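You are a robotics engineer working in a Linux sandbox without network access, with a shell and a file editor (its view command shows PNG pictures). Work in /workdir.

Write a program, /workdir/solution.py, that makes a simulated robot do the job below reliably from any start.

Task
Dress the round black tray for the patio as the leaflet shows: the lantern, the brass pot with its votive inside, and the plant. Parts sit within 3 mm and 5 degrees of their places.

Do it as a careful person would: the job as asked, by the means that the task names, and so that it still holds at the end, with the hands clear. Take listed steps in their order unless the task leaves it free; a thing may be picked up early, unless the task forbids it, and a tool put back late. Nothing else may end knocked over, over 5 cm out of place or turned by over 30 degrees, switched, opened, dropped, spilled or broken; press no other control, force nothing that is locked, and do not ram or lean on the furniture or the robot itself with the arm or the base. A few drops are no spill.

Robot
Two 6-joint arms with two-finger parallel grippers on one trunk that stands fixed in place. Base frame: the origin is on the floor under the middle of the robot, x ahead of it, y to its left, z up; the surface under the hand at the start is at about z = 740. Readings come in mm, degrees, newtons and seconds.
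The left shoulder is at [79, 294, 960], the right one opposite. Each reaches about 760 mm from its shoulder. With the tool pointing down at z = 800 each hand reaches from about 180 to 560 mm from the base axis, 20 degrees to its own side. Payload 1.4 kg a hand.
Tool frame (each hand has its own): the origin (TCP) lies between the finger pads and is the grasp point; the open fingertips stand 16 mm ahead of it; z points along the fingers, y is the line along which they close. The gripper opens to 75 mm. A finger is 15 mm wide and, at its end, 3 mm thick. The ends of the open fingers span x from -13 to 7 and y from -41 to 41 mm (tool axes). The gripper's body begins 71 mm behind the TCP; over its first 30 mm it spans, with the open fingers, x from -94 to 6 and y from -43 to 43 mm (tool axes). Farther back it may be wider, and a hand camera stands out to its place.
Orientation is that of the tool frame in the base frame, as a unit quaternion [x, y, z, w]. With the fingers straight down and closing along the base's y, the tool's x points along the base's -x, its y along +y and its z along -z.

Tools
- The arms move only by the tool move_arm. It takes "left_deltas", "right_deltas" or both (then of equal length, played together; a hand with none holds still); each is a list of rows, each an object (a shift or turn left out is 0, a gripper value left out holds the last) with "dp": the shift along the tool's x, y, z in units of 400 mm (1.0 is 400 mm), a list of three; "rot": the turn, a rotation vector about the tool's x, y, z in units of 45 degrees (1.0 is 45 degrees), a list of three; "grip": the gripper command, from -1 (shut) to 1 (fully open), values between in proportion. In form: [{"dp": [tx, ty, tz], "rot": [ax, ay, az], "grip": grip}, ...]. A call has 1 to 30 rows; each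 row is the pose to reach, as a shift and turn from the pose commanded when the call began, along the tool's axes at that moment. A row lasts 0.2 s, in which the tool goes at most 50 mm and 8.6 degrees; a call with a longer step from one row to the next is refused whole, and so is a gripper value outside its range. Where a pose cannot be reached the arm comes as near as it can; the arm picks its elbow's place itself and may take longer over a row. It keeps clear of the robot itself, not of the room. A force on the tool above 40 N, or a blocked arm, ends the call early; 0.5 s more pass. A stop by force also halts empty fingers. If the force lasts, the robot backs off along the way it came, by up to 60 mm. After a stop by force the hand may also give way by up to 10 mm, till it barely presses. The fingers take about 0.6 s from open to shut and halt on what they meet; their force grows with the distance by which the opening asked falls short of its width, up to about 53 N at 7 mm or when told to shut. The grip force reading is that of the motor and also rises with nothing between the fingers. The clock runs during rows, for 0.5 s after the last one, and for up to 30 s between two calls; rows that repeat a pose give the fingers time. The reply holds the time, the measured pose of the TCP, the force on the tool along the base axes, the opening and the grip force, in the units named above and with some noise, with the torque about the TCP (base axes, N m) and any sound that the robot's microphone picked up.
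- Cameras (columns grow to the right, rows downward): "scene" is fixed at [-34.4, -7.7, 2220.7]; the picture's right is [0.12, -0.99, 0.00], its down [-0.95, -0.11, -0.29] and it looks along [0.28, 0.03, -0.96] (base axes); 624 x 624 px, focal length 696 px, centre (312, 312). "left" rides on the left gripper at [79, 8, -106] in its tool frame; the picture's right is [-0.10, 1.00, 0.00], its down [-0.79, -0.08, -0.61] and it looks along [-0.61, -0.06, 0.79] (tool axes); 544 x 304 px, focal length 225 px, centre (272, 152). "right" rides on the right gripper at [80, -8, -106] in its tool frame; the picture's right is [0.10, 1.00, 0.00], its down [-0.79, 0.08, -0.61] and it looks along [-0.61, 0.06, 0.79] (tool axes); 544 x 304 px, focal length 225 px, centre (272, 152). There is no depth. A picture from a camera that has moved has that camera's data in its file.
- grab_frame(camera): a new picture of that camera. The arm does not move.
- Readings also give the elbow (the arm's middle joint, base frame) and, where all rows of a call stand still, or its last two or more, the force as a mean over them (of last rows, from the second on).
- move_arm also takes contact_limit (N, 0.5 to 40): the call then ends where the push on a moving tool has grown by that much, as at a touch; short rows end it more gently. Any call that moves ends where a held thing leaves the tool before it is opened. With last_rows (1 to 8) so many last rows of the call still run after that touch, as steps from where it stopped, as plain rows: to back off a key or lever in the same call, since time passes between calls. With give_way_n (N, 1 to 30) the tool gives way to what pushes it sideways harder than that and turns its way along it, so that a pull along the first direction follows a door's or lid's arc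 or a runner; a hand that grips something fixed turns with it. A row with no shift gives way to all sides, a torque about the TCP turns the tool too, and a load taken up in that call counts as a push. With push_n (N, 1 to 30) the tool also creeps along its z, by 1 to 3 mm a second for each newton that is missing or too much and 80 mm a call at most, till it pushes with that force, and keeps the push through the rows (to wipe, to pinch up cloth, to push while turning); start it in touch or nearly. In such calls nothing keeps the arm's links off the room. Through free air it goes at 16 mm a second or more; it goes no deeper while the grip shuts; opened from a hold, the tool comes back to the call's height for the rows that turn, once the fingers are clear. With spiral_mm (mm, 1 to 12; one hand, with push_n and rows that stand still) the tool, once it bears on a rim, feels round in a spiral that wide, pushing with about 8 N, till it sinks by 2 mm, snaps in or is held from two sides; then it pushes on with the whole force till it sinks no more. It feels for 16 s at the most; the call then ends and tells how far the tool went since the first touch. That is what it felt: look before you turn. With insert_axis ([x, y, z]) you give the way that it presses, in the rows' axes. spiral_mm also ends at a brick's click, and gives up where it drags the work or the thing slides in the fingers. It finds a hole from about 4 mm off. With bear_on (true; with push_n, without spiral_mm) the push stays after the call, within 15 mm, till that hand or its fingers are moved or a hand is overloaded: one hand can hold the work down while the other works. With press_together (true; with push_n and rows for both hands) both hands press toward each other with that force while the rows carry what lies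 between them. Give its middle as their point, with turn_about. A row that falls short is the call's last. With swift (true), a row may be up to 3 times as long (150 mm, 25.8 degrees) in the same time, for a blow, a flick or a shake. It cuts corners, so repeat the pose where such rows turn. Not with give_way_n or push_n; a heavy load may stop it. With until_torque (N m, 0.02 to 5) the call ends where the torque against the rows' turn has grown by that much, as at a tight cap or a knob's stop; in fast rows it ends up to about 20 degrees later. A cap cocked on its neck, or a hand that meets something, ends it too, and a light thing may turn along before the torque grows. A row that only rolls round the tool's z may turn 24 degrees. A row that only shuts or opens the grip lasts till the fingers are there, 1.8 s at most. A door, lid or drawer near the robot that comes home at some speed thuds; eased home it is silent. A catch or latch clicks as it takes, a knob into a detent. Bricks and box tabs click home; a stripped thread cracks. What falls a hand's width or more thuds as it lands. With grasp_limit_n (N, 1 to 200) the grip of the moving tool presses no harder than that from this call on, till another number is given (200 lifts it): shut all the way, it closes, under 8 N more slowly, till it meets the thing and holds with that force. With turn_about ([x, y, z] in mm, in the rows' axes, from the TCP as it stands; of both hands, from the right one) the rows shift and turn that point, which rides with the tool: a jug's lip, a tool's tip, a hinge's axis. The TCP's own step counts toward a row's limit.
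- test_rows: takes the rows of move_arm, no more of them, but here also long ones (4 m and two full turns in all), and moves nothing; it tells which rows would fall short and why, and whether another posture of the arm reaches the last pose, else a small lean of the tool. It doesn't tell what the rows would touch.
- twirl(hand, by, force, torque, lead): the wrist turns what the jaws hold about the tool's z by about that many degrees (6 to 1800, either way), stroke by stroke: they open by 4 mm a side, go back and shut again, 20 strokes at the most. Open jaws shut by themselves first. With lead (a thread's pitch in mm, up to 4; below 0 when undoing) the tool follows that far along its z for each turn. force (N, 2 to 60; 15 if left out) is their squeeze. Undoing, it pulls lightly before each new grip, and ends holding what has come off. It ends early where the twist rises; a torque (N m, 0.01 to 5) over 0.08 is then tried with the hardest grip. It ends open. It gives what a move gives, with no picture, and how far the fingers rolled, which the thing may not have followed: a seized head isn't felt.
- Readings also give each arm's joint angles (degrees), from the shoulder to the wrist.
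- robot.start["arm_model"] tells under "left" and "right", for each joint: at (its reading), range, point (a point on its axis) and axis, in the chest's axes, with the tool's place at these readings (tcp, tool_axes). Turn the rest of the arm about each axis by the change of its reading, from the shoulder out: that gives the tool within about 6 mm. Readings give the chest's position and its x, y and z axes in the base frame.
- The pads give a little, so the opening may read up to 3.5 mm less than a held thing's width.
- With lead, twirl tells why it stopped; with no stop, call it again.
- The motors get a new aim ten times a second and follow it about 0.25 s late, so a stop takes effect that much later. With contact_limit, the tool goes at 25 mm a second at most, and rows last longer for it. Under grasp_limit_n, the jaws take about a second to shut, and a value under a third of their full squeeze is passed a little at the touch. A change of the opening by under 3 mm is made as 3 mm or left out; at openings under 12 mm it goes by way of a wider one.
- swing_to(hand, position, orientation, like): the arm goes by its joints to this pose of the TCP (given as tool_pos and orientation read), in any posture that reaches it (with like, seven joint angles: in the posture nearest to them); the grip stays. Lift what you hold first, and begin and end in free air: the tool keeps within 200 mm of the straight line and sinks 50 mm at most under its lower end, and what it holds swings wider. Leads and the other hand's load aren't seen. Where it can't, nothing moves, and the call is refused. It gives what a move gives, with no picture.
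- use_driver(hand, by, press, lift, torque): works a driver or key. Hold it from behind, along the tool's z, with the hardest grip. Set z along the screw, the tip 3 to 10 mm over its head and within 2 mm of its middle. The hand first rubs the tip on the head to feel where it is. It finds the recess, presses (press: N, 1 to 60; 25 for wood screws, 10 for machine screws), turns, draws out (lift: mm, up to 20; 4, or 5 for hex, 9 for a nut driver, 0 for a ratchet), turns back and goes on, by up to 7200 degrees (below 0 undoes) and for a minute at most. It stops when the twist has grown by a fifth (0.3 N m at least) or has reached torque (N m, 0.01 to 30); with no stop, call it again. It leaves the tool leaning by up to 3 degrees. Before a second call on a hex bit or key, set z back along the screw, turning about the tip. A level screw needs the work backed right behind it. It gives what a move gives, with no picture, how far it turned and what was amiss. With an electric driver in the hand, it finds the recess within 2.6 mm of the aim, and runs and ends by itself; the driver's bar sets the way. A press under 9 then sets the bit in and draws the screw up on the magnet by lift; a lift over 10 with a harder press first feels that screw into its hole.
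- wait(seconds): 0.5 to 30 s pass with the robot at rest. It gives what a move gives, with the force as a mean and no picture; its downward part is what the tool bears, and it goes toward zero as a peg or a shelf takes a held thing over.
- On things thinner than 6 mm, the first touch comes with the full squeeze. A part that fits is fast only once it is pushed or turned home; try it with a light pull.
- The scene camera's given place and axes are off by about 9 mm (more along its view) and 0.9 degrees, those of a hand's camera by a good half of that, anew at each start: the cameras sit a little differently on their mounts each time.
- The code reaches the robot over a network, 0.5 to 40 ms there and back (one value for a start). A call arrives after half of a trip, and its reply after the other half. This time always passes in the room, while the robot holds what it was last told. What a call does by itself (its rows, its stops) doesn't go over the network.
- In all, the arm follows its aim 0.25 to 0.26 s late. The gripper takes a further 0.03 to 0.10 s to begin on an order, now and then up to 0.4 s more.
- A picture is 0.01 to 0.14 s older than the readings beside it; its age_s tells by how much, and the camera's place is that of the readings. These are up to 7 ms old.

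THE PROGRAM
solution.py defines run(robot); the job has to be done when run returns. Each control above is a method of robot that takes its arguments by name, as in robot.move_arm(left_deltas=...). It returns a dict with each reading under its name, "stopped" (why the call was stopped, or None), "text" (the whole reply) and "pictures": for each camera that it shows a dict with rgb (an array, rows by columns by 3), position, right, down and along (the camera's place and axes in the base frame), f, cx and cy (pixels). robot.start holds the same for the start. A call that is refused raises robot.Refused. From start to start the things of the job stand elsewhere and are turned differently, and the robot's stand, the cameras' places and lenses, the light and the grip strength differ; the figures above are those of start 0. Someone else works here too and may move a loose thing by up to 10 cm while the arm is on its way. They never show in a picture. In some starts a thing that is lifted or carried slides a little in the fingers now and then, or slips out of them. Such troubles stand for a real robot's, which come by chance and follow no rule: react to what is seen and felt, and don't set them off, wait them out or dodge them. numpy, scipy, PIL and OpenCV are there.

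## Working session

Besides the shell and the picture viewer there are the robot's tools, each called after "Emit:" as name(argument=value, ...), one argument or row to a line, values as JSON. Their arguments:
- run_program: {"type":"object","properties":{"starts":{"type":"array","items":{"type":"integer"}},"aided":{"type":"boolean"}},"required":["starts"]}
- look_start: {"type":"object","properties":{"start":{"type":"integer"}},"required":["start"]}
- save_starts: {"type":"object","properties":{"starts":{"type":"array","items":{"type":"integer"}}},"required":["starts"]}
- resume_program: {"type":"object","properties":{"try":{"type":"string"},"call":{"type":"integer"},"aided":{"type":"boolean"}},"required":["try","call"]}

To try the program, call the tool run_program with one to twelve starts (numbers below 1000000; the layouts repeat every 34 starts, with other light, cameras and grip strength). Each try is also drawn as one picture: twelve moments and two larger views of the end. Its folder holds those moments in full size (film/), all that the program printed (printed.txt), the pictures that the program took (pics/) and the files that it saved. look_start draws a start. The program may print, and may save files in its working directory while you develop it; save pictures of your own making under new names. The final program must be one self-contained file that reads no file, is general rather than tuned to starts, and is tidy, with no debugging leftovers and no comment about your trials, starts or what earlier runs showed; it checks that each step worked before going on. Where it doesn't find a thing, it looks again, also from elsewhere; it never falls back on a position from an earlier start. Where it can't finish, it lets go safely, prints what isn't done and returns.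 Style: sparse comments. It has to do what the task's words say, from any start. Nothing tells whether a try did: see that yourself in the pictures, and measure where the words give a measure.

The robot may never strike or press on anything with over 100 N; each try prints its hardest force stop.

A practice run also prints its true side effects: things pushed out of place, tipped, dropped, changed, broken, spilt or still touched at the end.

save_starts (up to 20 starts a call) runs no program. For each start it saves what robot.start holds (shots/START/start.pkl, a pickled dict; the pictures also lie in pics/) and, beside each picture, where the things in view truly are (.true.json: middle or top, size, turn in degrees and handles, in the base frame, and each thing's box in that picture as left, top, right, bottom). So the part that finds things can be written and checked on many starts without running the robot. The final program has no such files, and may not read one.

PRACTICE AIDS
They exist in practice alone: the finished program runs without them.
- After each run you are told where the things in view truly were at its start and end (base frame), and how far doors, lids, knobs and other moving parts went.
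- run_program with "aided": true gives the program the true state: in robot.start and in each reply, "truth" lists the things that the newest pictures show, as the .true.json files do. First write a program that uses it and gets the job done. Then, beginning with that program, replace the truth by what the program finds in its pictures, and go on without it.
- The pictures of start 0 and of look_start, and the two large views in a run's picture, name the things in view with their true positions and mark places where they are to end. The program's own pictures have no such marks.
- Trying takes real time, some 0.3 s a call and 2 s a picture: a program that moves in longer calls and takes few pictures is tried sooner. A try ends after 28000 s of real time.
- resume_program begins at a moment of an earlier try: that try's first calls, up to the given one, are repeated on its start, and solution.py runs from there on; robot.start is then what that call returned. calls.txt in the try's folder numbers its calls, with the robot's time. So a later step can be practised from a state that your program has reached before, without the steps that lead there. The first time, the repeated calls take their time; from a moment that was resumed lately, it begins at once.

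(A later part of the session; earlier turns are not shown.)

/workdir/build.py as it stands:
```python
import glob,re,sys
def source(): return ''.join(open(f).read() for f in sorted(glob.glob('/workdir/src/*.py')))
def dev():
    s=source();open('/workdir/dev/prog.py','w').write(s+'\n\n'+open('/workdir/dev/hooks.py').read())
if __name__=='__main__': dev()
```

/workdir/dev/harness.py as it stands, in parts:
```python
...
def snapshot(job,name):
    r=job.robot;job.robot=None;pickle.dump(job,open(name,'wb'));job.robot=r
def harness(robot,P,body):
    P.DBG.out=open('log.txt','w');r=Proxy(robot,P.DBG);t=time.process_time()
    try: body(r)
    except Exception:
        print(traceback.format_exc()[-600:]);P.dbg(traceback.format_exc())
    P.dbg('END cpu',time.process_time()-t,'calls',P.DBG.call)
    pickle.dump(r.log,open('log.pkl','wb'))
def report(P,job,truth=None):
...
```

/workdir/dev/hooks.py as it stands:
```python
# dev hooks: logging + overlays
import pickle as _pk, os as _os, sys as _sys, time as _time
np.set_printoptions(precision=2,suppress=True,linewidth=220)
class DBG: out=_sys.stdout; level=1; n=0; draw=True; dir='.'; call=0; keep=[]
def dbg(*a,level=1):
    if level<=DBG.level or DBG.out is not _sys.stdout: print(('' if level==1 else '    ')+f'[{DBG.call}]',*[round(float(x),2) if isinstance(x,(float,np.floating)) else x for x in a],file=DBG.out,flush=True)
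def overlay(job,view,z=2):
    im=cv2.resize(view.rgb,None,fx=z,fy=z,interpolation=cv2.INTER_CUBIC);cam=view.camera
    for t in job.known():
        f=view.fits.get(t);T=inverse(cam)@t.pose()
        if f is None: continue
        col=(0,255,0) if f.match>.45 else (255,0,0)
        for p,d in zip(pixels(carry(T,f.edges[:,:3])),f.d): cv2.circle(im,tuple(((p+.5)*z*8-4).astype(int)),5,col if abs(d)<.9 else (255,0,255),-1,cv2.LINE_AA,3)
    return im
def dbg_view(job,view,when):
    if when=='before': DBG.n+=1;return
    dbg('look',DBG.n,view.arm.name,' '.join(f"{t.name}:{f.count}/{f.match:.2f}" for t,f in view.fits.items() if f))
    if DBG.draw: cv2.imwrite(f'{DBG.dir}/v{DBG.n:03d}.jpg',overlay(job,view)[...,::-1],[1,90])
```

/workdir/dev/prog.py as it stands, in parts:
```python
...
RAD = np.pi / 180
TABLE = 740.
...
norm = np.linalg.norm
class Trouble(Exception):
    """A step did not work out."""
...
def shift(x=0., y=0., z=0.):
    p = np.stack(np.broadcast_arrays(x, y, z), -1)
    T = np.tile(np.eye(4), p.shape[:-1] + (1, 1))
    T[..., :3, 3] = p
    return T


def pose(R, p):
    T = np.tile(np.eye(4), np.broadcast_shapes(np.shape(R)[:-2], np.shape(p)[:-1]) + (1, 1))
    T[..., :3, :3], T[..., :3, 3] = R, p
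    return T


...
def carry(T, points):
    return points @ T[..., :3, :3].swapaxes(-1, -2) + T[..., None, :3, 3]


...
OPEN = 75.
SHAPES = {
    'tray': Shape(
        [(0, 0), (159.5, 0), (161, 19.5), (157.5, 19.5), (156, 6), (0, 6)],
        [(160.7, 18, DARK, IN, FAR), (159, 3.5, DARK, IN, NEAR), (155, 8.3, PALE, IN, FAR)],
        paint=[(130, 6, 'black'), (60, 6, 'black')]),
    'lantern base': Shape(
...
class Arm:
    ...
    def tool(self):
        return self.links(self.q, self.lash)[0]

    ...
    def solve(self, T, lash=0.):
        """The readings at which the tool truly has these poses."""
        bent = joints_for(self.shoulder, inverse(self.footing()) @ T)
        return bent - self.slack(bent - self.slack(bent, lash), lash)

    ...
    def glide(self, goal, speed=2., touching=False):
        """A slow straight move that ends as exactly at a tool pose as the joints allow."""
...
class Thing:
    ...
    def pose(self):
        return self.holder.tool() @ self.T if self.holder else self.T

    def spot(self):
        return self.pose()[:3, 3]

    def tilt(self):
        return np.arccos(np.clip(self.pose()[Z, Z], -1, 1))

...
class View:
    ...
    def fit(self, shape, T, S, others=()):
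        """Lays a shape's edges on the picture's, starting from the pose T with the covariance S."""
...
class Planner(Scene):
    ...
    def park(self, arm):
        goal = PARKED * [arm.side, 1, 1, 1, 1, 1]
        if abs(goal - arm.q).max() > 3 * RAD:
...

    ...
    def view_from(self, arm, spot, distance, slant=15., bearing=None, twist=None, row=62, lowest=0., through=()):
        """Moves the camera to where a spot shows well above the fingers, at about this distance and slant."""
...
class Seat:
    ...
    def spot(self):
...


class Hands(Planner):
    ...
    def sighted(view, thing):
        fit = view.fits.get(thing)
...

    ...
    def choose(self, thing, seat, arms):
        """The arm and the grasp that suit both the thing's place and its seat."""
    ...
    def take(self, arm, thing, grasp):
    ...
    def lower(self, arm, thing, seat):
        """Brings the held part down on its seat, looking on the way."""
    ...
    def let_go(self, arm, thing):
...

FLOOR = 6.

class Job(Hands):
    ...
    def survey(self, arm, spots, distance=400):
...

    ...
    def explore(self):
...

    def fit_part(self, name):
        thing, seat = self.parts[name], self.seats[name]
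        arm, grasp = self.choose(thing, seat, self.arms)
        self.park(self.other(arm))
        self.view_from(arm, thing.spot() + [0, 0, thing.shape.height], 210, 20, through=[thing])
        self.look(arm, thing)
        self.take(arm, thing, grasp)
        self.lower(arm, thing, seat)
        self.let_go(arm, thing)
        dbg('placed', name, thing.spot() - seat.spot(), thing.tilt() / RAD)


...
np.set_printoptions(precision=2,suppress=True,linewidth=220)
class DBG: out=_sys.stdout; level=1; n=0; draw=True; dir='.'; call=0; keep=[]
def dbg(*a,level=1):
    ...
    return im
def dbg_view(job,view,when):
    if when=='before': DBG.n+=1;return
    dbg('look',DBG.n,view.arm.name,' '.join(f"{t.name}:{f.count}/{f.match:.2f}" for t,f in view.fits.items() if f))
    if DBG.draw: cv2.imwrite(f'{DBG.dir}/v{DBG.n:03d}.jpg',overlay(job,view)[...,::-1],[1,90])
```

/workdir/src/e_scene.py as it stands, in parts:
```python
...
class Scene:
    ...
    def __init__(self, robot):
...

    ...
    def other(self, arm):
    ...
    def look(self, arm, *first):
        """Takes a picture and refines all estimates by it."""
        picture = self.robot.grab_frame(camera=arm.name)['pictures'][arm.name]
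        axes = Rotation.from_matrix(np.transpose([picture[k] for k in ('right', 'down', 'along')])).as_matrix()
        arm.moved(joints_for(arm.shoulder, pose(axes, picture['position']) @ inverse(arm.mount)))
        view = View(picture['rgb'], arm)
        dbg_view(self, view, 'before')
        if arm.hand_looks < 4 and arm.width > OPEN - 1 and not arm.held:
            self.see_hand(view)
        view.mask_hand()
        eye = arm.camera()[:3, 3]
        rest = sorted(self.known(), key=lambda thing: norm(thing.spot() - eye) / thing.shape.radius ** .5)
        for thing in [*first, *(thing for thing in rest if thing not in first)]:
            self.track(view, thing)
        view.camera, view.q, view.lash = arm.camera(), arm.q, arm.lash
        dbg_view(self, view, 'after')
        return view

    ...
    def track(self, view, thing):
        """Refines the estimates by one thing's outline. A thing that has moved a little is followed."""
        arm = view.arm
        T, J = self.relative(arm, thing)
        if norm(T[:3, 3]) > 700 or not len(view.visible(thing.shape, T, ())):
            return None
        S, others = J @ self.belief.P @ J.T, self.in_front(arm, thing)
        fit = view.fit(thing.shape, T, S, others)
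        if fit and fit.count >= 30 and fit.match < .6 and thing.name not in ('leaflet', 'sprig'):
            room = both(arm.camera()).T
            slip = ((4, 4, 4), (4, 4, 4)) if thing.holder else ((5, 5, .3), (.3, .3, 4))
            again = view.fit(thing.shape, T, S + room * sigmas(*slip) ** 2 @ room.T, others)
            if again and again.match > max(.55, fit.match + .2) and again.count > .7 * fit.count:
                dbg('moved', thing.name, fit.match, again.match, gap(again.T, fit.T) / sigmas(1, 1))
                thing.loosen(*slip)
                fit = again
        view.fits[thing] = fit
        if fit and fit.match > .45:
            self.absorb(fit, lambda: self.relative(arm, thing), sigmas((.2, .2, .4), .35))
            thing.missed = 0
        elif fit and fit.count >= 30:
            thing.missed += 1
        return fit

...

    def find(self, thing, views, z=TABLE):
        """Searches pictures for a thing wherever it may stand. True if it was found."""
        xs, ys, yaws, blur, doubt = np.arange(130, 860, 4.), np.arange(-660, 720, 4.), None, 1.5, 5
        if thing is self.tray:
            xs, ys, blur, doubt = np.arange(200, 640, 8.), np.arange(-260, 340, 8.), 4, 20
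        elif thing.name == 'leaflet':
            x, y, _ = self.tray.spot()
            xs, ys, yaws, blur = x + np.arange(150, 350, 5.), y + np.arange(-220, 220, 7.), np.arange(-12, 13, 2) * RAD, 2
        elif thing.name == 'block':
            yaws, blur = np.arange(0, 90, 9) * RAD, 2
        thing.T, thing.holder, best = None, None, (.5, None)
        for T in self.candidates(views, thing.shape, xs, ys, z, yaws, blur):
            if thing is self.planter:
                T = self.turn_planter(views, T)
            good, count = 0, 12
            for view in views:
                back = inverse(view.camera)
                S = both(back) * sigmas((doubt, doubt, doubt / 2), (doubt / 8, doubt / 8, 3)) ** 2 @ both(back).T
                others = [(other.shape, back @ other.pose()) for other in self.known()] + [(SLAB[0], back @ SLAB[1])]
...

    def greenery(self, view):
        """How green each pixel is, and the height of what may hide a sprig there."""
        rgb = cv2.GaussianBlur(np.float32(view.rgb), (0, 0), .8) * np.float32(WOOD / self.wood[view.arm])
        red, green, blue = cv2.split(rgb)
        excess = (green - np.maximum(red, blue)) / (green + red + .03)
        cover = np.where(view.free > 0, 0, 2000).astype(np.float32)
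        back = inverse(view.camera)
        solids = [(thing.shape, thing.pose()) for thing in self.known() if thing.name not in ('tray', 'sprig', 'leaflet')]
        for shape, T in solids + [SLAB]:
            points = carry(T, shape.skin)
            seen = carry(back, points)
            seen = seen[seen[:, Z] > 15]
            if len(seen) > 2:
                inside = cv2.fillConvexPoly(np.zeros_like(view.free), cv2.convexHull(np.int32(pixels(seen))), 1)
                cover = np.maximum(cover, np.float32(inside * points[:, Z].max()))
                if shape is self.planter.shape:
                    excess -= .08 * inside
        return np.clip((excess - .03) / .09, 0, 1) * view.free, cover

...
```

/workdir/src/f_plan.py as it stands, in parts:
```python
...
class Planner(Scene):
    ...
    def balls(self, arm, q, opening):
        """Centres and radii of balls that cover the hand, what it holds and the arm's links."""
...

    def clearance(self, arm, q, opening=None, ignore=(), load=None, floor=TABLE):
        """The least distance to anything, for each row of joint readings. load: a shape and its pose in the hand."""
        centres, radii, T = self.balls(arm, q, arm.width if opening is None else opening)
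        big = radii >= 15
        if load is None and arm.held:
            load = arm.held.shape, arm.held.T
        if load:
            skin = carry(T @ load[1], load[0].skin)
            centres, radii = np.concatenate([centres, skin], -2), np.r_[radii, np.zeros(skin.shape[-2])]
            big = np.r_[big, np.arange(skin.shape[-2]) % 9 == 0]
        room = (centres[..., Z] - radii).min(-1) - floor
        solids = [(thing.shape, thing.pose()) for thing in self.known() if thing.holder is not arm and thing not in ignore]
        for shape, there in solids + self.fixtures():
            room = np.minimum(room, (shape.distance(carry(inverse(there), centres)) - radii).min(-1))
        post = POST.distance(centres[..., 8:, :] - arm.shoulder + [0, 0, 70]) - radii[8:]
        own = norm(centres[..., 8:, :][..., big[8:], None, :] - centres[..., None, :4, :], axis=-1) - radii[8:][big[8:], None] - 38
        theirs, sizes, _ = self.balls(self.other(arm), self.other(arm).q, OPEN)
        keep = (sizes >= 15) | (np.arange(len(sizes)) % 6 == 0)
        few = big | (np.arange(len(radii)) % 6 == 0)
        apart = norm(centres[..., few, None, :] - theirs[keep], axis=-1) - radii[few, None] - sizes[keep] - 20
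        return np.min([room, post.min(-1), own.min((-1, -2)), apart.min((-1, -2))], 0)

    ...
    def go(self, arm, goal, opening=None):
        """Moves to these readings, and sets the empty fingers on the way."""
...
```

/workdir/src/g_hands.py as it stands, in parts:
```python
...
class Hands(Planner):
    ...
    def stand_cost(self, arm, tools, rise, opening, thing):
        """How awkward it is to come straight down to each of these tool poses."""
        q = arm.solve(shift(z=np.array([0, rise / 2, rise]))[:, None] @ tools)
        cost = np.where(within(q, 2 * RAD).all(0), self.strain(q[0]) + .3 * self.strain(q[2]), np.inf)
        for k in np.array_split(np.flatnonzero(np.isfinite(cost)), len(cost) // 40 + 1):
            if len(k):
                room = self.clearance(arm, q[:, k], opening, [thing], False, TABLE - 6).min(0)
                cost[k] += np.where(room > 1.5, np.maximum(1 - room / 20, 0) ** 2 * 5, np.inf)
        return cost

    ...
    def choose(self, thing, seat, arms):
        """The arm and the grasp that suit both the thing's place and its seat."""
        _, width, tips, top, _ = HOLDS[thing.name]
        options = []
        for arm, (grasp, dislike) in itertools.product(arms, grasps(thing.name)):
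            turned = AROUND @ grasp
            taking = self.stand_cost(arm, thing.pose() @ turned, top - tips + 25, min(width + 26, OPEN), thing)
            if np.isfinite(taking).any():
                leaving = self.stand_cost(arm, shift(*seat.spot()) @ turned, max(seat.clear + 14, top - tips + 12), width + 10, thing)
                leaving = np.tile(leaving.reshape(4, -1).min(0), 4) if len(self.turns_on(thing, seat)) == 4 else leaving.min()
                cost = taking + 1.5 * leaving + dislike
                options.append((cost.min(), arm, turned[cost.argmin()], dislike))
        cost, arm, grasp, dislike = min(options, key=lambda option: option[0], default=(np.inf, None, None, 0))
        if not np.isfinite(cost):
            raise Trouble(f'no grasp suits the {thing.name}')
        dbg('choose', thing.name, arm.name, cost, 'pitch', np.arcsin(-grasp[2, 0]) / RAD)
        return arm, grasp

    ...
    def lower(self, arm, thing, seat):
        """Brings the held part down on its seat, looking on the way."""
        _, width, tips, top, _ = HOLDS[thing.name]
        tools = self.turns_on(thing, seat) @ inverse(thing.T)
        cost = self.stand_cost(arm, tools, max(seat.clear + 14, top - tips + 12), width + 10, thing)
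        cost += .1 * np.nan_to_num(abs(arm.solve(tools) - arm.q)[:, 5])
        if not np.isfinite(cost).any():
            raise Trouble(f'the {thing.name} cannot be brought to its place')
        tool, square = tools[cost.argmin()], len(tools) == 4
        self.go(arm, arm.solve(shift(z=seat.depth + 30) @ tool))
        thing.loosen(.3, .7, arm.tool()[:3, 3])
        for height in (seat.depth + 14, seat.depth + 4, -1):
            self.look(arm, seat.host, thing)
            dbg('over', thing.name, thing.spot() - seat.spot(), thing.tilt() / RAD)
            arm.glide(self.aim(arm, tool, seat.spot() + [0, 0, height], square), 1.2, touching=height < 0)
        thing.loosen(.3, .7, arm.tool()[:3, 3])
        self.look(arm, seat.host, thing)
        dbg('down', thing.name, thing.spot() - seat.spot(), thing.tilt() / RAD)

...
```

```bash
cd /workdir && python - <<'E'
s=open('src/f_plan.py').read()
s=s.replace("ignore=(), load=None, floor=TABLE):","ignore=(), floor=TABLE, alone=False):")
s=s.replace(""" for each row of joint readings. load: a shape and its pose in the hand.\"\"\"""",""" for each row of joint readings. alone: as if it had no load and no partner.\"\"\"""")
s=s.replace("""        if load is None and arm.held:
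            load = arm.held.shape, arm.held.T
        if load:
            skin = carry(T @ load[1], load[0].skin)
""","""        if arm.held and not alone:
            skin = carry(T @ arm.held.T, arm.held.shape.skin)
""")
s=s.replace("""        theirs, sizes, _ = self.balls(self.other(arm), self.other(arm).q, OPEN)
""","""        room = np.min([room, post.min(-1), own.min((-1, -2))], 0)
        if alone:
            return room
        theirs, sizes, _ = self.balls(self.other(arm), self.other(arm).q, OPEN)
""")
s=s.replace("return np.min([room, post.min(-1), own.min((-1, -2)), apart.min((-1, -2))], 0)","return np.minimum(room, apart.min((-1, -2)))")
open('src/f_plan.py','w').write(s)
s=open('src/g_hands.py').read()
s=s.replace("[thing], False, TABLE - 6)","[thing], TABLE - 6, True)")
s=s.replace("""        self.go(arm, arm.solve(shift(z=seat.depth + 30) @ tool))
""","""        self.go(arm, arm.solve(shift(z=max(seat.depth + 30, seat.clear + 12)) @ tool))
""")
s=s.replace("max(seat.clear + 14, top - tips + 12)","max(seat.clear + 12, seat.depth + 30, top - tips + 12)")
open('src/g_hands.py','w').write(s)
E
(timeout 570 python t14.py "range(0,17)" > /tmp/a.txt & timeout 570 python t14.py "range(17,34)" > /tmp/b.txt; wait; cat /tmp/a.txt /tmp/b.txt)
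```

```text
0 186 1042 5  plr:r16 pot:l16 lae:l0 voe:l8 cae:l16 sle:l16 pod:r8 lad:l-15
1 188 1084 4  plr:r40 pot:l16 lae:l8 voe:l8 cae:l16 sle:l24 pod:r16 lad:l24
2 187 1032 5  plr:r16 pot:r8 lae:l0 voe:l8 cae:l16 sle:l16 pod:r-15 lad:l16
3 187 1069 4  plr:r16 pot:l16 lae:l8 voe:l32 cae:l16 sle:l24 pod:r16 lad:l16
4 186 1033 4  plr:r16 pot:r8 lae:l24 voe:l8 cae:l24 sle:l40 pod:r16 lad:l32
5 187 1018 4  plr:r16 pot:r16 lae:l8 voe:l8 cae:l16 sle:l24 pod:r16 lad:l16
6 187 1063 5  plr:r16 pot:r8 lae:l8 voe:l16 cae:l0 sle:l16 pod:r8 lad:l16
7 187 1068 4  plr:r16 pot:l16 lae:l8 voe:l32 cae:l16 sle:l16 pod:r24 lad:l16
8 188 1095 5  plr:r16 pot:l16 lae:l8 voe:l24 cae:l16 sle:l16 pod:r8 lad:l16
9 187 1008 4  plr:r16 pot:r16 lae:l8 voe:l8 cae:l16 sle:l40 pod:r16 lad:l24
10 185 999 4  plr:r16 pot:r8 lae:l16 voe:l16 cae:l24 sle:l32 pod:r16 lad:l32
11 187 1000 4  plr:r16 pot:r8 lae:l8 voe:l8 cae:l16 sle:l24 pod:r16 lad:l24
12 185 1039 4  plr:r16 pot:l16 lae:l8 voe:l8 cae:l48 sle:l24 pod:l32 lad:l16
13 190 1096 5  plr:r16 pot:l16 lae:l8 voe:l24 cae:l16 sle:l16 pod:r16 lad:l16
14 185 993 4  plr:r16 pot:r16 lae:l8 voe:l8 cae:l16 sle:l24 pod:r8 lad:l24
15 186 1051 5  plr:r16 pot:l16 lae:l8 voe:l8 cae:l16 sle:l16 pod:r8 lad:l16
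16 186 1018 4  plr:r16 pot:r16 lae:l8 voe:l16 cae:l16 sle:l32 pod:r16 lad:l24
17 189 1076 5  plr:r16 pot:l8 lae:l8 voe:l8 cae:l16 sle:l16 pod:r8 lad:l16
18 187 1039 4  plr:r16 pot:r8 lae:l8 voe:l16 cae:l16 sle:l24 pod:r16 lad:l24
19 187 1054 4  plr:r16 pot:l16 lae:l8 voe:l8 cae:l16 sle:l16 pod:r16 lad:l16
20 186 1022 4  plr:r16 pot:r8 lae:l8 voe:l8 cae:l16 sle:l16 pod:r8 lad:l16
21 186 1057 4  plr:r16 pot:r16 lae:l8 voe:l32 cae:l32 sle:l24 pod:r16 lad:l24
22 187 1020 4  plr:r16 pot:l16 lae:l8 voe:l16 cae:l16 sle:l16 pod:r16 lad:l16
23 186 1025 4  plr:r16 pot:r16 lae:l8 voe:l8 cae:l32 sle:l24 pod:r16 lad:l24
24 186 1037 4  plr:r16 pot:r8 lae:l8 voe:l8 cae:l16 sle:l24 pod:r8 lad:l16
25 188 1088 5  plr:r16 pot:r8 lae:l8 voe:l8 cae:l8 sle:l16 pod:r8 lad:l16
26 186 1018 4  plr:r16 pot:r8 lae:l8 voe:l16 cae:l16 sle:l24 pod:r16 lad:l24
27 186 1019 5  plr:r16 pot:r8 lae:l8 voe:l8 cae:l16 sle:l24 pod:r8 lad:l16
28 186 1050 5  plr:r16 pot:r8 lae:l8 voe:l16 cae:l16 sle:l16 pod:r8 lad:l16
29 187 1060 5  plr:r16 pot:r8 lae:l-15 voe:l8 cae:l16 sle:l16 pod:r8 lad:l8
30 188 1108 5  plr:r16 pot:l16 lae:l-15 voe:l8 cae:l16 sle:l16 pod:r8 lad:l16
31 188 1051 5  plr:r16 pot:l16 lae:l8 voe:l8 cae:l16 sle:l16 pod:r24 lad:l16
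32 186 1022 4  plr:r16 pot:r16 lae:l16 voe:l16 cae:l16 sle:l24 pod:r8 lad:l24
33 187 1042 4  plr:r16 pot:l16 lae:l8 voe:l8 cae:l24 sle:l24 pod:r16 lad:l24
```

```bash
cd /workdir && sed -i "s/dbg_view(self, view, 'after')/dbg_view(self, view, 'after', first)/" src/e_scene.py && python - <<'E'
s=open('dev/hooks.py').read()
s=s.replace("def dbg_view(job,view,when):","def dbg_view(job,view,when,first=()):")
s=s.replace("""    if DBG.draw:""","""    o=''
    for t in first:
        if t.T is None: continue
        c=(t.pose()@[0,0,t.shape.height/2,1])[:3];m=[x for x in DBG.truth if x['name'].endswith(t.name)]
        if m: x=min(m,key=lambda x:norm(c-x['centre']));o+=f" | {t.name} true {np.array(x['centre']).astype(int)} t{x['tilt']} y{x['yaw']:.0f} err {np.round(c-x['centre'],1)} t{t.tilt()/RAD:.1f}"
    if o: dbg('   ',o)
    if DBG.draw:""")
s=s.replace("call=0; keep=[]","call=0; keep=[]; truth=[]")
s=s.replace("f\"{t.name}:{f.count}/{f.match:.2f}\"","f\"{t.name[:3]}{t.name[-1]}:{f.count}/{f.match*100:.0f}\"")
open('dev/hooks.py','w').write(s)
E
cat > solution.py <<'E'
import sys; sys.path.insert(0,'/workdir/dev')
import prog as P, harness as H
def run(robot):
    def body(r):
        job=P.Job(r); job.explore(); H.report(P,job); H.snapshot(job,f'job{P.DBG.call}.pkl')
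        for n in job.seats:
            job.fit_part(n); H.snapshot(job,f'job{P.DBG.call}.pkl')
        H.report(P,job)
    H.harness(robot,P,body)
E
python build.py
```

```text
(no output)
```

Emit:
run_program(
  starts=[0],
  aided=true,
)

```text
start 0: the program ran to its end; ended at 202 s after 89 calls; force stops 0; side effects: none; picture: runs/011_start0/film.png
truly, at the start (base frame, mm): round tray middle [345.0, 45.0, 750.0], turned -90.0 degrees; lantern base middle [237.0, 296.0, 754.0], turned -89.0 degrees; battery candle middle [556.0, 369.0, 785.0], turned -37.0 degrees; lattice sleeve middle [396.0, 442.0, 815.0], turned -142.0 degrees; lantern lid middle [202.0, 462.0, 761.0], turned -90.0 degrees; brass pot middle [224.0, -193.0, 771.0], turned 2.0 degrees; scented votive middle [368.0, 277.0, 762.0], turned 28.0 degrees; pot lid middle [239.0, -432.0, 762.0], turned -163.0 degrees; round planter middle [368.0, -211.0, 789.0], turned -21.0 degrees; boxwood sprig middle [594.0, -375.0, 763.0], turned 6.0 degrees; boxwood sprig middle [574.0, -221.0, 762.0], turned 127.0 degrees; boxwood sprig middle [203.0, -292.0, 762.0], turned 39.0 degrees; boxwood sprig middle [528.0, -315.0, 763.0], turned -135.0 degrees; sprig block middle [410.0, -360.0, 760.0], turned -90.0 degrees; tray leaflet middle [675.0, 59.0, 873.0], turned -91.0 degrees
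truly, at the end (base frame, mm): round tray middle [345.0, 45.0, 750.0], turned -90.0 degrees; lantern base middle [268.0, 343.0, 754.0], turned -88.0 degrees; battery candle middle [556.0, 369.0, 785.0], turned -37.0 degrees; lattice sleeve middle [396.0, 442.0, 815.0], turned -142.0 degrees; lantern lid middle [202.0, 462.0, 761.0], turned -90.0 degrees; brass pot middle [269.0, 81.0, 776.0], turned 34.0 degrees; scented votive middle [368.0, 277.0, 762.0], turned 28.0 degrees; pot lid middle [239.0, -432.0, 762.0], turned -163.0 degrees; round planter middle [354.0, -41.0, 794.0], turned 0.0 degrees; boxwood sprig middle [594.0, -375.0, 763.0], turned 6.0 degrees; boxwood sprig middle [574.0, -221.0, 762.0], turned 127.0 degrees; boxwood sprig middle [203.0, -292.0, 762.0], turned 39.0 degrees; boxwood sprig middle [528.0, -315.0, 763.0], turned -135.0 degrees; face panel middle [280.0, -620.0, 756.0], turned -90.0 degrees; panel rest middle [280.0, -620.0, 746.0], turned -90.0 degrees; day plate middle [385.0, 670.0, 758.0], turned -90.0 degrees
Traceback (most recent call last):
  File "/workdir/dev/harness.py", line 21, in harness
    try: body(r)
         ~~~~^^^
  File "solution.py", line 7, in body
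    job.fit_part(n); H.snapshot(job,f'job{P.DBG.call}.pkl')
    ~~~~~~~~~~~~^^^
  File "/workdir/dev/prog.py", line 1456, in fit_part
    self.take(arm, thing, grasp)
    ~~~~~~~~~^^^^^^^^^^^^^^^^^^^
  File "/workdir/dev/prog.py", line 1350, in take
    raise Trouble(f'the {thing.name} is not where it was')
prog.Trouble: the lantern base is not where it was
```

```bash
cd /workdir && grep -v "^    \[" runs/011_start0/log.txt | sed -n '/choose/,$p' | cut -c1-210 | head -80
```

```text
[36] choose planter right 0.01 pitch 16.0
[38] look 17 right plar:286/85 tray:79/97 leat:38/100 blok:93/82 potd:14/100 sprg:22/100
[38]      | planter true [ 368 -211  789] t0 y-21 err [ 5.2 -1.  -0.4] t0.0
[40] look 18 right plar:363/88 tray:154/78 leat:20/100 blok:48/85 sprg:20/90 lane:43/86 sprg:22/100 sprg:16/88 vote:37/92
[40]      | planter true [ 368 -211  789] t0 y-21 err [ 5.1 -1.  -0.4] t0.0
[42] look 19 right plar:366/84 tray:138/83 pott:15/100 leat:15/93 blok:49/86 lane:29/97 sprg:22/100 sprg:16/94 vote:36/83
[42]      | planter true [ 368 -211  789] t0 y-21 err [ 5.2 -0.9 -0.4] t0.0
[43] at grasp [-0.61  0.51 -0.28  0.01  0.08 -0.01]
[44] gripped planter 5.3
[45] look 20 right plar:326/81 pott:54/100 tray:90/91 leat:47/68 blok:52/85 lane:23/100 sprg:22/100 sprg:16/94 vote:35/80 cane:21/81
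[45]      | planter true [ 369 -210  789] t0 y-20 err [ 5.1 -1.   0.1] t0.1
[47] look 21 right plar:326/81 tray:142/92 pott:15/100 leat:49/69 blok:49/86 lane:27/96 sprg:22/100 sprg:16/94 vote:36/78
[47]      | planter true [ 370 -210  809] t0 y-20 err [ 4.8 -1.1  0.1] t0.1
[47] lifted planter 5.3 [-1.74  0.2  -0.44 -0.28 -0.02 -1.07]
[49] look 22 right tray:97/100 plar:328/73 lane:148/86 land:68/93 slee:35/60 vote:46/85
[49]      | tray true [345  45 750] t0 y-90 err [ 6.6 -1.4 -0.2] t0.0 | planter true [354 -40 825] t0 y0 err [ 6.6 -1.5 -0.5] t0.4
[49] over planter [ 1.04  0.05 30.01] 0.39
[51] look 23 right tray:97/99 plar:328/73 lane:149/88 land:68/91 slee:30/63 vote:46/85
[51]      | tray true [345  45 750] t0 y-90 err [ 6.5 -1.5 -0.2] t0.0 | planter true [354 -41 807] t0 y0 err [ 5.7 -0.7  0.2] t0.1
[51] over planter [-0.   -0.23 12.61] 0.14
[53] look 24 right tray:101/100 plar:327/76 leat:14/93 lane:149/85 land:70/89 slee:27/63 vote:44/82
[53]      | tray true [345  45 750] t0 y-90 err [ 6.4 -1.5 -0.2] t0.1 | planter true [354 -40 798] t0 y0 err [ 5.7 -1.3 -0.9] t0.2
[53] over planter [-0.07  0.25  2.57] 0.2
[55] look 25 right tray:100/97 plar:328/77 leat:15/87 lane:147/87 land:70/91 slee:27/70 vote:42/83
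[55]      | tray true [345  45 750] t0 y-90 err [ 6.4 -1.6 -0.2] t0.1 | planter true [354 -41 794] t0 y0 err [ 5.9 -1.3 -0.6] t0.1
[55] down planter [ 0.23 -0.79 -1.14] 0.08
[58] look 26 right plar:370/85 tray:104/100 leat:33/100 lane:148/89 land:68/93 slee:28/64 vote:32/94
[58]      | planter true [354 -41 794] t0 y0 err [ 6.4 -1.4 -0.8] t0.2
[58] placed planter [ 0.65 -0.85 -1.4 ] 0.22
[58] choose pot left 0.01 pitch 16.0
[62] moved pot lid 0.47 0.75 [ 0.72  0.61 -0.54  0.04 -0.34 -0.26]
[62] look 27 left pott:271/100 tray:49/92 potd:40/75 blok:95/81
[62]      | pot true [ 224 -193  771] t0 y2 err [ 5.7 -0.9 -0.2] t0.1
[64] look 28 left pott:330/92 tray:16/100 plar:51/100 blok:43/91 potd:16/69 sprg:22/100 sprg:16/94
[64]      | pot true [ 224 -193  771] t0 y2 err [ 5.6 -0.8 -0.2] t0.1
[66] look 29 left pott:337/86 tray:22/100 plar:42/98 blok:17/82 potd:14/86 sprg:22/100 sprg:16/88
[66]      | pot true [ 224 -193  771] t0 y2 err [ 5.6 -0.8 -0.2] t0.1
[67] at grasp [ 0.52  0.12  0.65 -0.05  0.05  0.09]
[68] gripped pot 4.4
[69] look 30 left pott:277/78 tray:29/90 blok:50/86 potd:15/53 sprg:22/100 sprg:14/93
[69]      | pot true [ 224 -194  772] t2 y4 err [ 4.9 -1.2 -0.1] t1.4
[71] look 31 left pott:276/82 tray:25/96 plar:42/98 blok:55/82 sprg:22/100 sprg:16/94
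[71]      | pot true [ 223 -193  793] t2 y4 err [ 5.5 -0.9 -0.9] t1.6
[71] lifted pot 4.4 [-2.5  -2.69 -1.33  1.52 -0.14 -0.43]
[74] look 32 left tray:114/94 pott:275/90 leat:34/97 plar:87/82 vote:24/75 blok:70/73 potd:24/62 sprg:16/75
[74]      | tray true [345  45 750] t0 y-90 err [ 6.5 -1.5 -0.2] t0.1 | pot true [268  79 809] t0 y33 err [ 7.1 -2.1 -1.4] t0.3
[74] over pot [ 0.21 -2.41 30.85] 0.27
[76] look 33 left tray:121/88 pott:276/92 leat:30/100 plar:50/94 vote:26/54 blok:40/80 potd:17/71
[76]      | tray true [345  45 750] t0 y-90 err [ 6.5 -1.5 -0.2] t0.1 | pot true [269  81 792] t0 y34 err [ 6.4 -2.1 -1.3] t0.1
[76] over pot [ 0.45 -0.4  13.9 ] 0.07
[78] look 34 left tray:133/70 pott:276/92 leat:28/100 plar:26/81 vote:15/73 blok:35/77 potd:17/47
[78]      | tray true [345  45 750] t0 y-90 err [ 6.5 -1.5 -0.2] t0.1 | pot true [269  81 783] t0 y34 err [ 6.6 -2.1 -1.4] t0.0
[78] over pot [ 0.65 -0.43  4.77] 0.05
[80] look 35 left tray:143/59 pott:275/91 leat:27/100 vote:14/64 blok:24/62 potd:15/53
[80]      | tray true [345  45 750] t0 y-90 err [ 6.4 -1.5 -0.2] t0.1 | pot true [269  81 777] t0 y34 err [ 6.5 -2.  -1.2] t0.1
[80] down pot [ 0.56 -0.25 -0.99] 0.07
[83] look 36 left pott:332/95 tray:151/81 leat:32/100 plar:67/91 vote:28/75 blok:67/81 potd:23/61 sprg:16/88
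[83]      | pot true [269  81 776] t0 y34 err [ 6.5 -1.4 -1. ] t0.2
[83] placed pot [ 0.47  0.2  -1.76] 0.2
[83] choose lantern base left 2.48 pitch 8.0
[85] look 37 left lane:289/87 tray:69/67 pott:78/97 slee:106/88 vote:46/83 cane:20/95
[85]      | lantern base true [237 296 754] t0 y-89 err [ 7.2 -0.9 -0.4] t0.0
[87] look 38 left lane:352/63 tray:20/95 vote:62/74
[87]      | lantern base true [237 296 754] t0 y-89 err [ 7.3 -0.9 -0.4] t0.0
[89] look 39 left lane:351/3 tray:19/100 vote:58/79
[89]      | lantern base true [268 343 754] t0 y-88 err [-23.7 -47.9  -0.4] t0.0
[89] Traceback (most recent call last):
  File "/workdir/dev/harness.py", line 21, in harness
    try: body(r)
         ~~~~^^^
  File "solution.py", line 7, in body
    job.fit_part(n); H.snapshot(job,f'job{P.DBG.call}.pkl')
    ~~~~~~~~~~~~^^^
  File "/workdir/dev/prog.py", line 1456, in fit_part
    self.take(arm, thing, grasp)
    ~~~~~~~~~^^^^^^^^^^^^^^^^^^^
  File "/workdir/dev/prog.py", line 1350, in take
    raise Trouble(f'the {thing.name} is not where it was')
prog.Trouble: the lantern base is not where it was
```

```bash
cd /workdir && python - <<'E'
s=open('src/e_scene.py').read()
s=s.replace("""        elif fit and fit.count >= 30:
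            thing.missed += 1""","""        elif fit and fit.count >= 30 and fit.match < .25:
            thing.missed += 1""")
s=s.replace("if fit and fit.count >= 30 and fit.match < .6 and","if fit and fit.count >= 45 and fit.match < .6 and")
a=s.index("    def find(self");b=s.index("    def greenery")
t=s[a:b]
t=t.replace("def find(self, thing, views, z=TABLE):","def find(self, thing, views, z=TABLE, near=None):")
t=t.replace("""        thing.T, thing.holder, best = None""","""        if near is not None:
            xs, ys = xs[abs(xs - near[X]) < 170], ys[abs(ys - near[Y]) < 170]
        thing.T, thing.holder, best = None""")
s=s[:a]+t+s[b:]
open('src/e_scene.py','w').write(s)
s=open('src/i_job.py').read()
s=s.replace("FLOOR = 6.","FLOOR = 5.")
a=s.index("    def fit_part")
s=s[:a]+'''    def nearest_arm(self, spot):
        return min(self.arms, key=lambda arm: norm(arm.shoulder - spot) + 2000 * bool(arm.held))

    def search(self, thing, arm):
        """Looks for a lost thing: around where it last was, then over the whole table."""
        last, thing.T = None if thing.T is None else thing.spot(), None
        views = []
        self.park(self.other(arm))
        for dx, dy in ((0, 0), (70, 70), (-70, -70), (70, -70), (-70, 70)) if last is not None else ():
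            views += self.survey(arm, [(last[X] + dx, last[Y] + dy, 5)], 330)
            if len(views) > 1 and (self.find(thing, views, near=last) or self.find(thing, views, TABLE + FLOOR, last)):
                return
        raise Trouble(f'the {thing.name} was not found')

    def inspect(self, thing, arm):
        """Looks at a thing from close by, and finds it again if it has gone."""
        for slant in (20, 5, 35):
            if thing.T is None or thing.missed:
                self.search(thing, arm)
            self.park(self.other(arm))
            self.view_from(arm, thing.spot() + [0, 0, thing.shape.height], 210, slant, through=[thing])
            if self.sighted(self.look(arm, thing), thing):
                return
        raise Trouble(f'the {thing.name} cannot be made out')

    def fit_part(self, name):
        thing, seat = self.parts[name], self.seats[name]
        for attempt in range(4):
            try:
                self.inspect(thing, self.choose(thing, seat, self.arms)[0])
                arm, grasp = self.choose(thing, seat, self.arms)
                self.park(self.other(arm))
                self.take(arm, thing, grasp)
                break
            except Trouble as trouble:
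                dbg('TROUBLE', trouble)
                arm.glide(shift(z=40) @ arm.tool(), 5)
        self.lower(arm, thing, seat)
        self.let_go(arm, thing)
        dbg('placed', name, thing.spot() - seat.spot(), thing.tilt() / RAD)
'''
open('src/i_job.py','w').write(s)
E
cat >> dev/harness.py <<'E'
def load(P,r,run,call):
    job=pickle.load(open(f'/workdir/runs/{run}/job{call}.pkl','rb'));job.robot=r;P.DBG.call=call
    for t in [*job.parts.values(),*job.sprigs]: t.shape=P.SHAPES[t.name]
    fresh=object.__new__(P.Job);r0=pickle.load(open(f'/workdir/shots/0/start.pkl','rb'))
    class R: start=r0
    fresh.__init__(R)
    for k,v in vars(fresh).items():
        if not hasattr(job,k): setattr(job,k,v)
    for a,b in zip([*job.arms,*job.parts.values(),*job.sprigs],[*fresh.arms,*fresh.parts.values(),*fresh.sprigs]):
        for k,v in vars(b).items():
            if not hasattr(a,k): setattr(a,k,v)
    for n,s in fresh.seats.items(): s.host=job.parts[s.host.name];job.seats[n]=s
    return job
E
cat > solution.py <<'E'
import sys; sys.path.insert(0,'/workdir/dev')
import prog as P, harness as H
def run(robot):
    def body(r):
        job=H.load(P,r,'011_start0',83)
        for n in list(job.seats)[2:]:
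            job.fit_part(n); H.snapshot(job,f'job{P.DBG.call}.pkl')
        H.report(P,job)
    H.harness(robot,P,body)
E
python build.py; tail -3 runs/011_start0/calls.txt | cut -c1-200; ls runs/011_start0 | grep pkl
```

```text
87 199.3 s grab_frame
88 201.7 s move_arm
89 201.7 s grab_frame
job36.pkl
job58.pkl
job83.pkl
log.pkl
```

Emit:
resume_program(
  try="runs/011_start0",
  call=83,
  aided=true,
)

```text
start 0: the program ran to its end; ended at 467 s after 151 calls; force stops 0; side effects: none; picture: runs/012_start0/film.png
truly, at the start (base frame, mm): round tray middle [345.0, 45.0, 750.0], turned -90.0 degrees; lantern base middle [237.0, 296.0, 754.0], turned -89.0 degrees; battery candle middle [556.0, 369.0, 785.0], turned -37.0 degrees; lattice sleeve middle [396.0, 442.0, 815.0], turned -142.0 degrees; lantern lid middle [202.0, 462.0, 761.0], turned -90.0 degrees; brass pot middle [224.0, -193.0, 771.0], turned 2.0 degrees; scented votive middle [368.0, 277.0, 762.0], turned 28.0 degrees; pot lid middle [239.0, -432.0, 762.0], turned -163.0 degrees; round planter middle [368.0, -211.0, 789.0], turned -21.0 degrees; boxwood sprig middle [594.0, -375.0, 763.0], turned 6.0 degrees; boxwood sprig middle [574.0, -221.0, 762.0], turned 127.0 degrees; boxwood sprig middle [203.0, -292.0, 762.0], turned 39.0 degrees; boxwood sprig middle [528.0, -315.0, 763.0], turned -135.0 degrees; sprig block middle [410.0, -360.0, 760.0], turned -90.0 degrees; tray leaflet middle [675.0, 59.0, 873.0], turned -91.0 degrees
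truly, at the end (base frame, mm): round tray middle [345.0, 45.0, 750.0], turned -90.0 degrees; lantern base middle [415.0, 95.0, 759.0], turned -156.0 degrees; lattice sleeve middle [415.0, 94.0, 827.0], turned 164.0 degrees; lantern lid middle [415.0, 93.0, 916.0], turned -90.0 degrees; brass pot middle [269.0, 81.0, 776.0], turned 34.0 degrees; pot lid middle [268.0, 81.0, 822.0], turned -44.0 degrees; round planter middle [354.0, -41.0, 794.0], turned 0.0 degrees; boxwood sprig middle [594.0, -375.0, 763.0], turned 6.0 degrees; boxwood sprig middle [574.0, -221.0, 762.0], turned 127.0 degrees; boxwood sprig middle [203.0, -292.0, 762.0], turned 39.0 degrees; boxwood sprig middle [528.0, -315.0, 763.0], turned -135.0 degrees; tray leaflet middle [675.0, 59.0, 873.0], turned -91.0 degrees; face panel middle [280.0, -620.0, 756.0], turned -90.0 degrees; panel rest middle [280.0, -620.0, 746.0], turned -90.0 degrees; letterbox hatch middle [420.0, -620.0, 753.0], turned -90.0 degrees; sprig block middle [410.0, -360.0, 760.0], turned -90.0 degrees
```

```bash
cd /workdir && cat > lg.sh <<'E'
#!/bin/bash
# lg.sh run [pattern]
grep -v "^    \[" runs/$1*/log.txt | grep -E "${2:-choose|gripped|lifted|over|down|placed|TROUBLE|find|moved|CUT|Error|END}" | cut -c1-${3:-190}
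E
chmod +x lg.sh; ./lg.sh 012
```

```text
[83] choose lantern base left 2.87 pitch 8.0
[85] choose lantern base left 2.88 pitch 8.0
[89] TROUBLE the lantern base is not where it was
[90] choose lantern base left 2.88 pitch 8.0
[94] find lantern base [274.98 341.76 740.1 ] 0.95
[96] choose lantern base left 2.6 pitch 8.0
[103] gripped lantern base 55.5
[106] lifted lantern base 55.5 [-0.4  -0.01  0.26 -0.3   0.4   0.25]
[109] over lantern base [ 1.45  2.8  28.7 ] 0.91
[111] over lantern base [ 1.55  1.82 12.48] 0.34
[113] over lantern base [1.47 1.22 3.5 ] 0.18
[115] down lantern base [ 0.67  0.98 -1.01] 0.03
[118] placed lantern base [ 0.85  1.19 -1.35] 0.08
[118] choose votive left 2.47 pitch 8.0
[120] choose votive left 2.47 pitch 8.0
[124] moved tray 0.6 0.82 [ 6.44  0.6  -0.12  0.28 -0.27 -0.34]
[126] gripped votive 42.0
[129] lifted votive 39.0 [ 0.4   0.1  -0.76  0.33 -2.08 -1.58]
[131] moved votive 0.24 0.64 [-0.15 -2.1   5.62 -0.85  1.41  0.04]
[131] moved tray 0.35 0.94 [-4.43  2.9   2.18  0.16 -0.71  1.72]
[131] over votive [ 1.59  0.06 63.64] 0.49
[133] over votive [-1.34  0.73 20.21] 0.26
[135] over votive [-0.66 -0.16 11.66] 0.28
[137] down votive [-0.42  0.42  2.07] 0.17
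[140] placed votive [0.09 0.63 3.95] 3.3
[140] choose candle left 0.01 pitch 16.0
[142] choose candle left 0.01 pitch 16.0
[148] gripped candle 45.2
[151] lifted candle 45.2 [-0.89  0.04 -1.74 -0.64  0.73 -1.63]
[153] over candle [ 0.74  2.34 50.57] 0.46
[155] over candle [ 0.4   0.46 34.47] 0.16
[157] over candle [-1.35  1.48 22.76] 0.43
[159] down candle [-0.69  0.61  1.98] 0.15
[162] placed candle [-0.05  0.26  1.92] 1.58
[162] choose sleeve left 0.03 pitch 16.0
[164] choose sleeve left 0.03 pitch 16.0
[170] gripped sleeve 6.5
[173] lifted sleeve 6.5 [-3.04  1.57  0.49 -0.98 -0.02 -1.52]
[176] over sleeve [-3.74  0.68 95.75] 1.16
[178] over sleeve [-0.92 -0.48 21.24] 0.28
[180] over sleeve [-1.38  0.17 10.53] 0.3
[182] down sleeve [ 0.36 -0.71  0.67] 0.13
[185] placed sleeve [ 0.17 -0.75  0.62] 0.11
[185] choose pot lid right 0.09 pitch 8.0
[188] choose pot lid right 0.09 pitch 8.0
[194] gripped pot lid 16.7
[197] lifted pot lid 16.7 [ 0.08  0.37 -0.04 -1.1  -2.28 -0.43]
[200] over pot lid [ 0.71 -0.64 34.58] 0.89
[202] over pot lid [ 0.02  0.5  21.58] 0.28
[204] over pot lid [-1.14 -0.69  6.13] 0.38
[206] down pot lid [-0.36  0.36  0.08] 0.38
[209] placed pot lid [-0.45  0.17  0.89] 0.56
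[209] choose lantern lid left 2.94 pitch -15.0
[213] choose lantern lid left 2.95 pitch -15.0
[219] gripped lantern lid 23.0
[222] lifted lantern lid 23.0 [-0.94  0.06 -0.35 -0.32  0.21 -0.09]
[225] over lantern lid [-0.33  1.01 34.2 ] 0.72
[227] over lantern lid [ 1.21 -0.27 22.85] 0.51
[229] over lantern lid [ 0.84 -1.32 11.55] 0.34
[231] down lantern lid [-0.47 -1.12 -0.24] 0.2
[234] placed lantern lid [-0.58 -1.24  0.38] 0.15
[234] END cpu 15.45 calls 234
```

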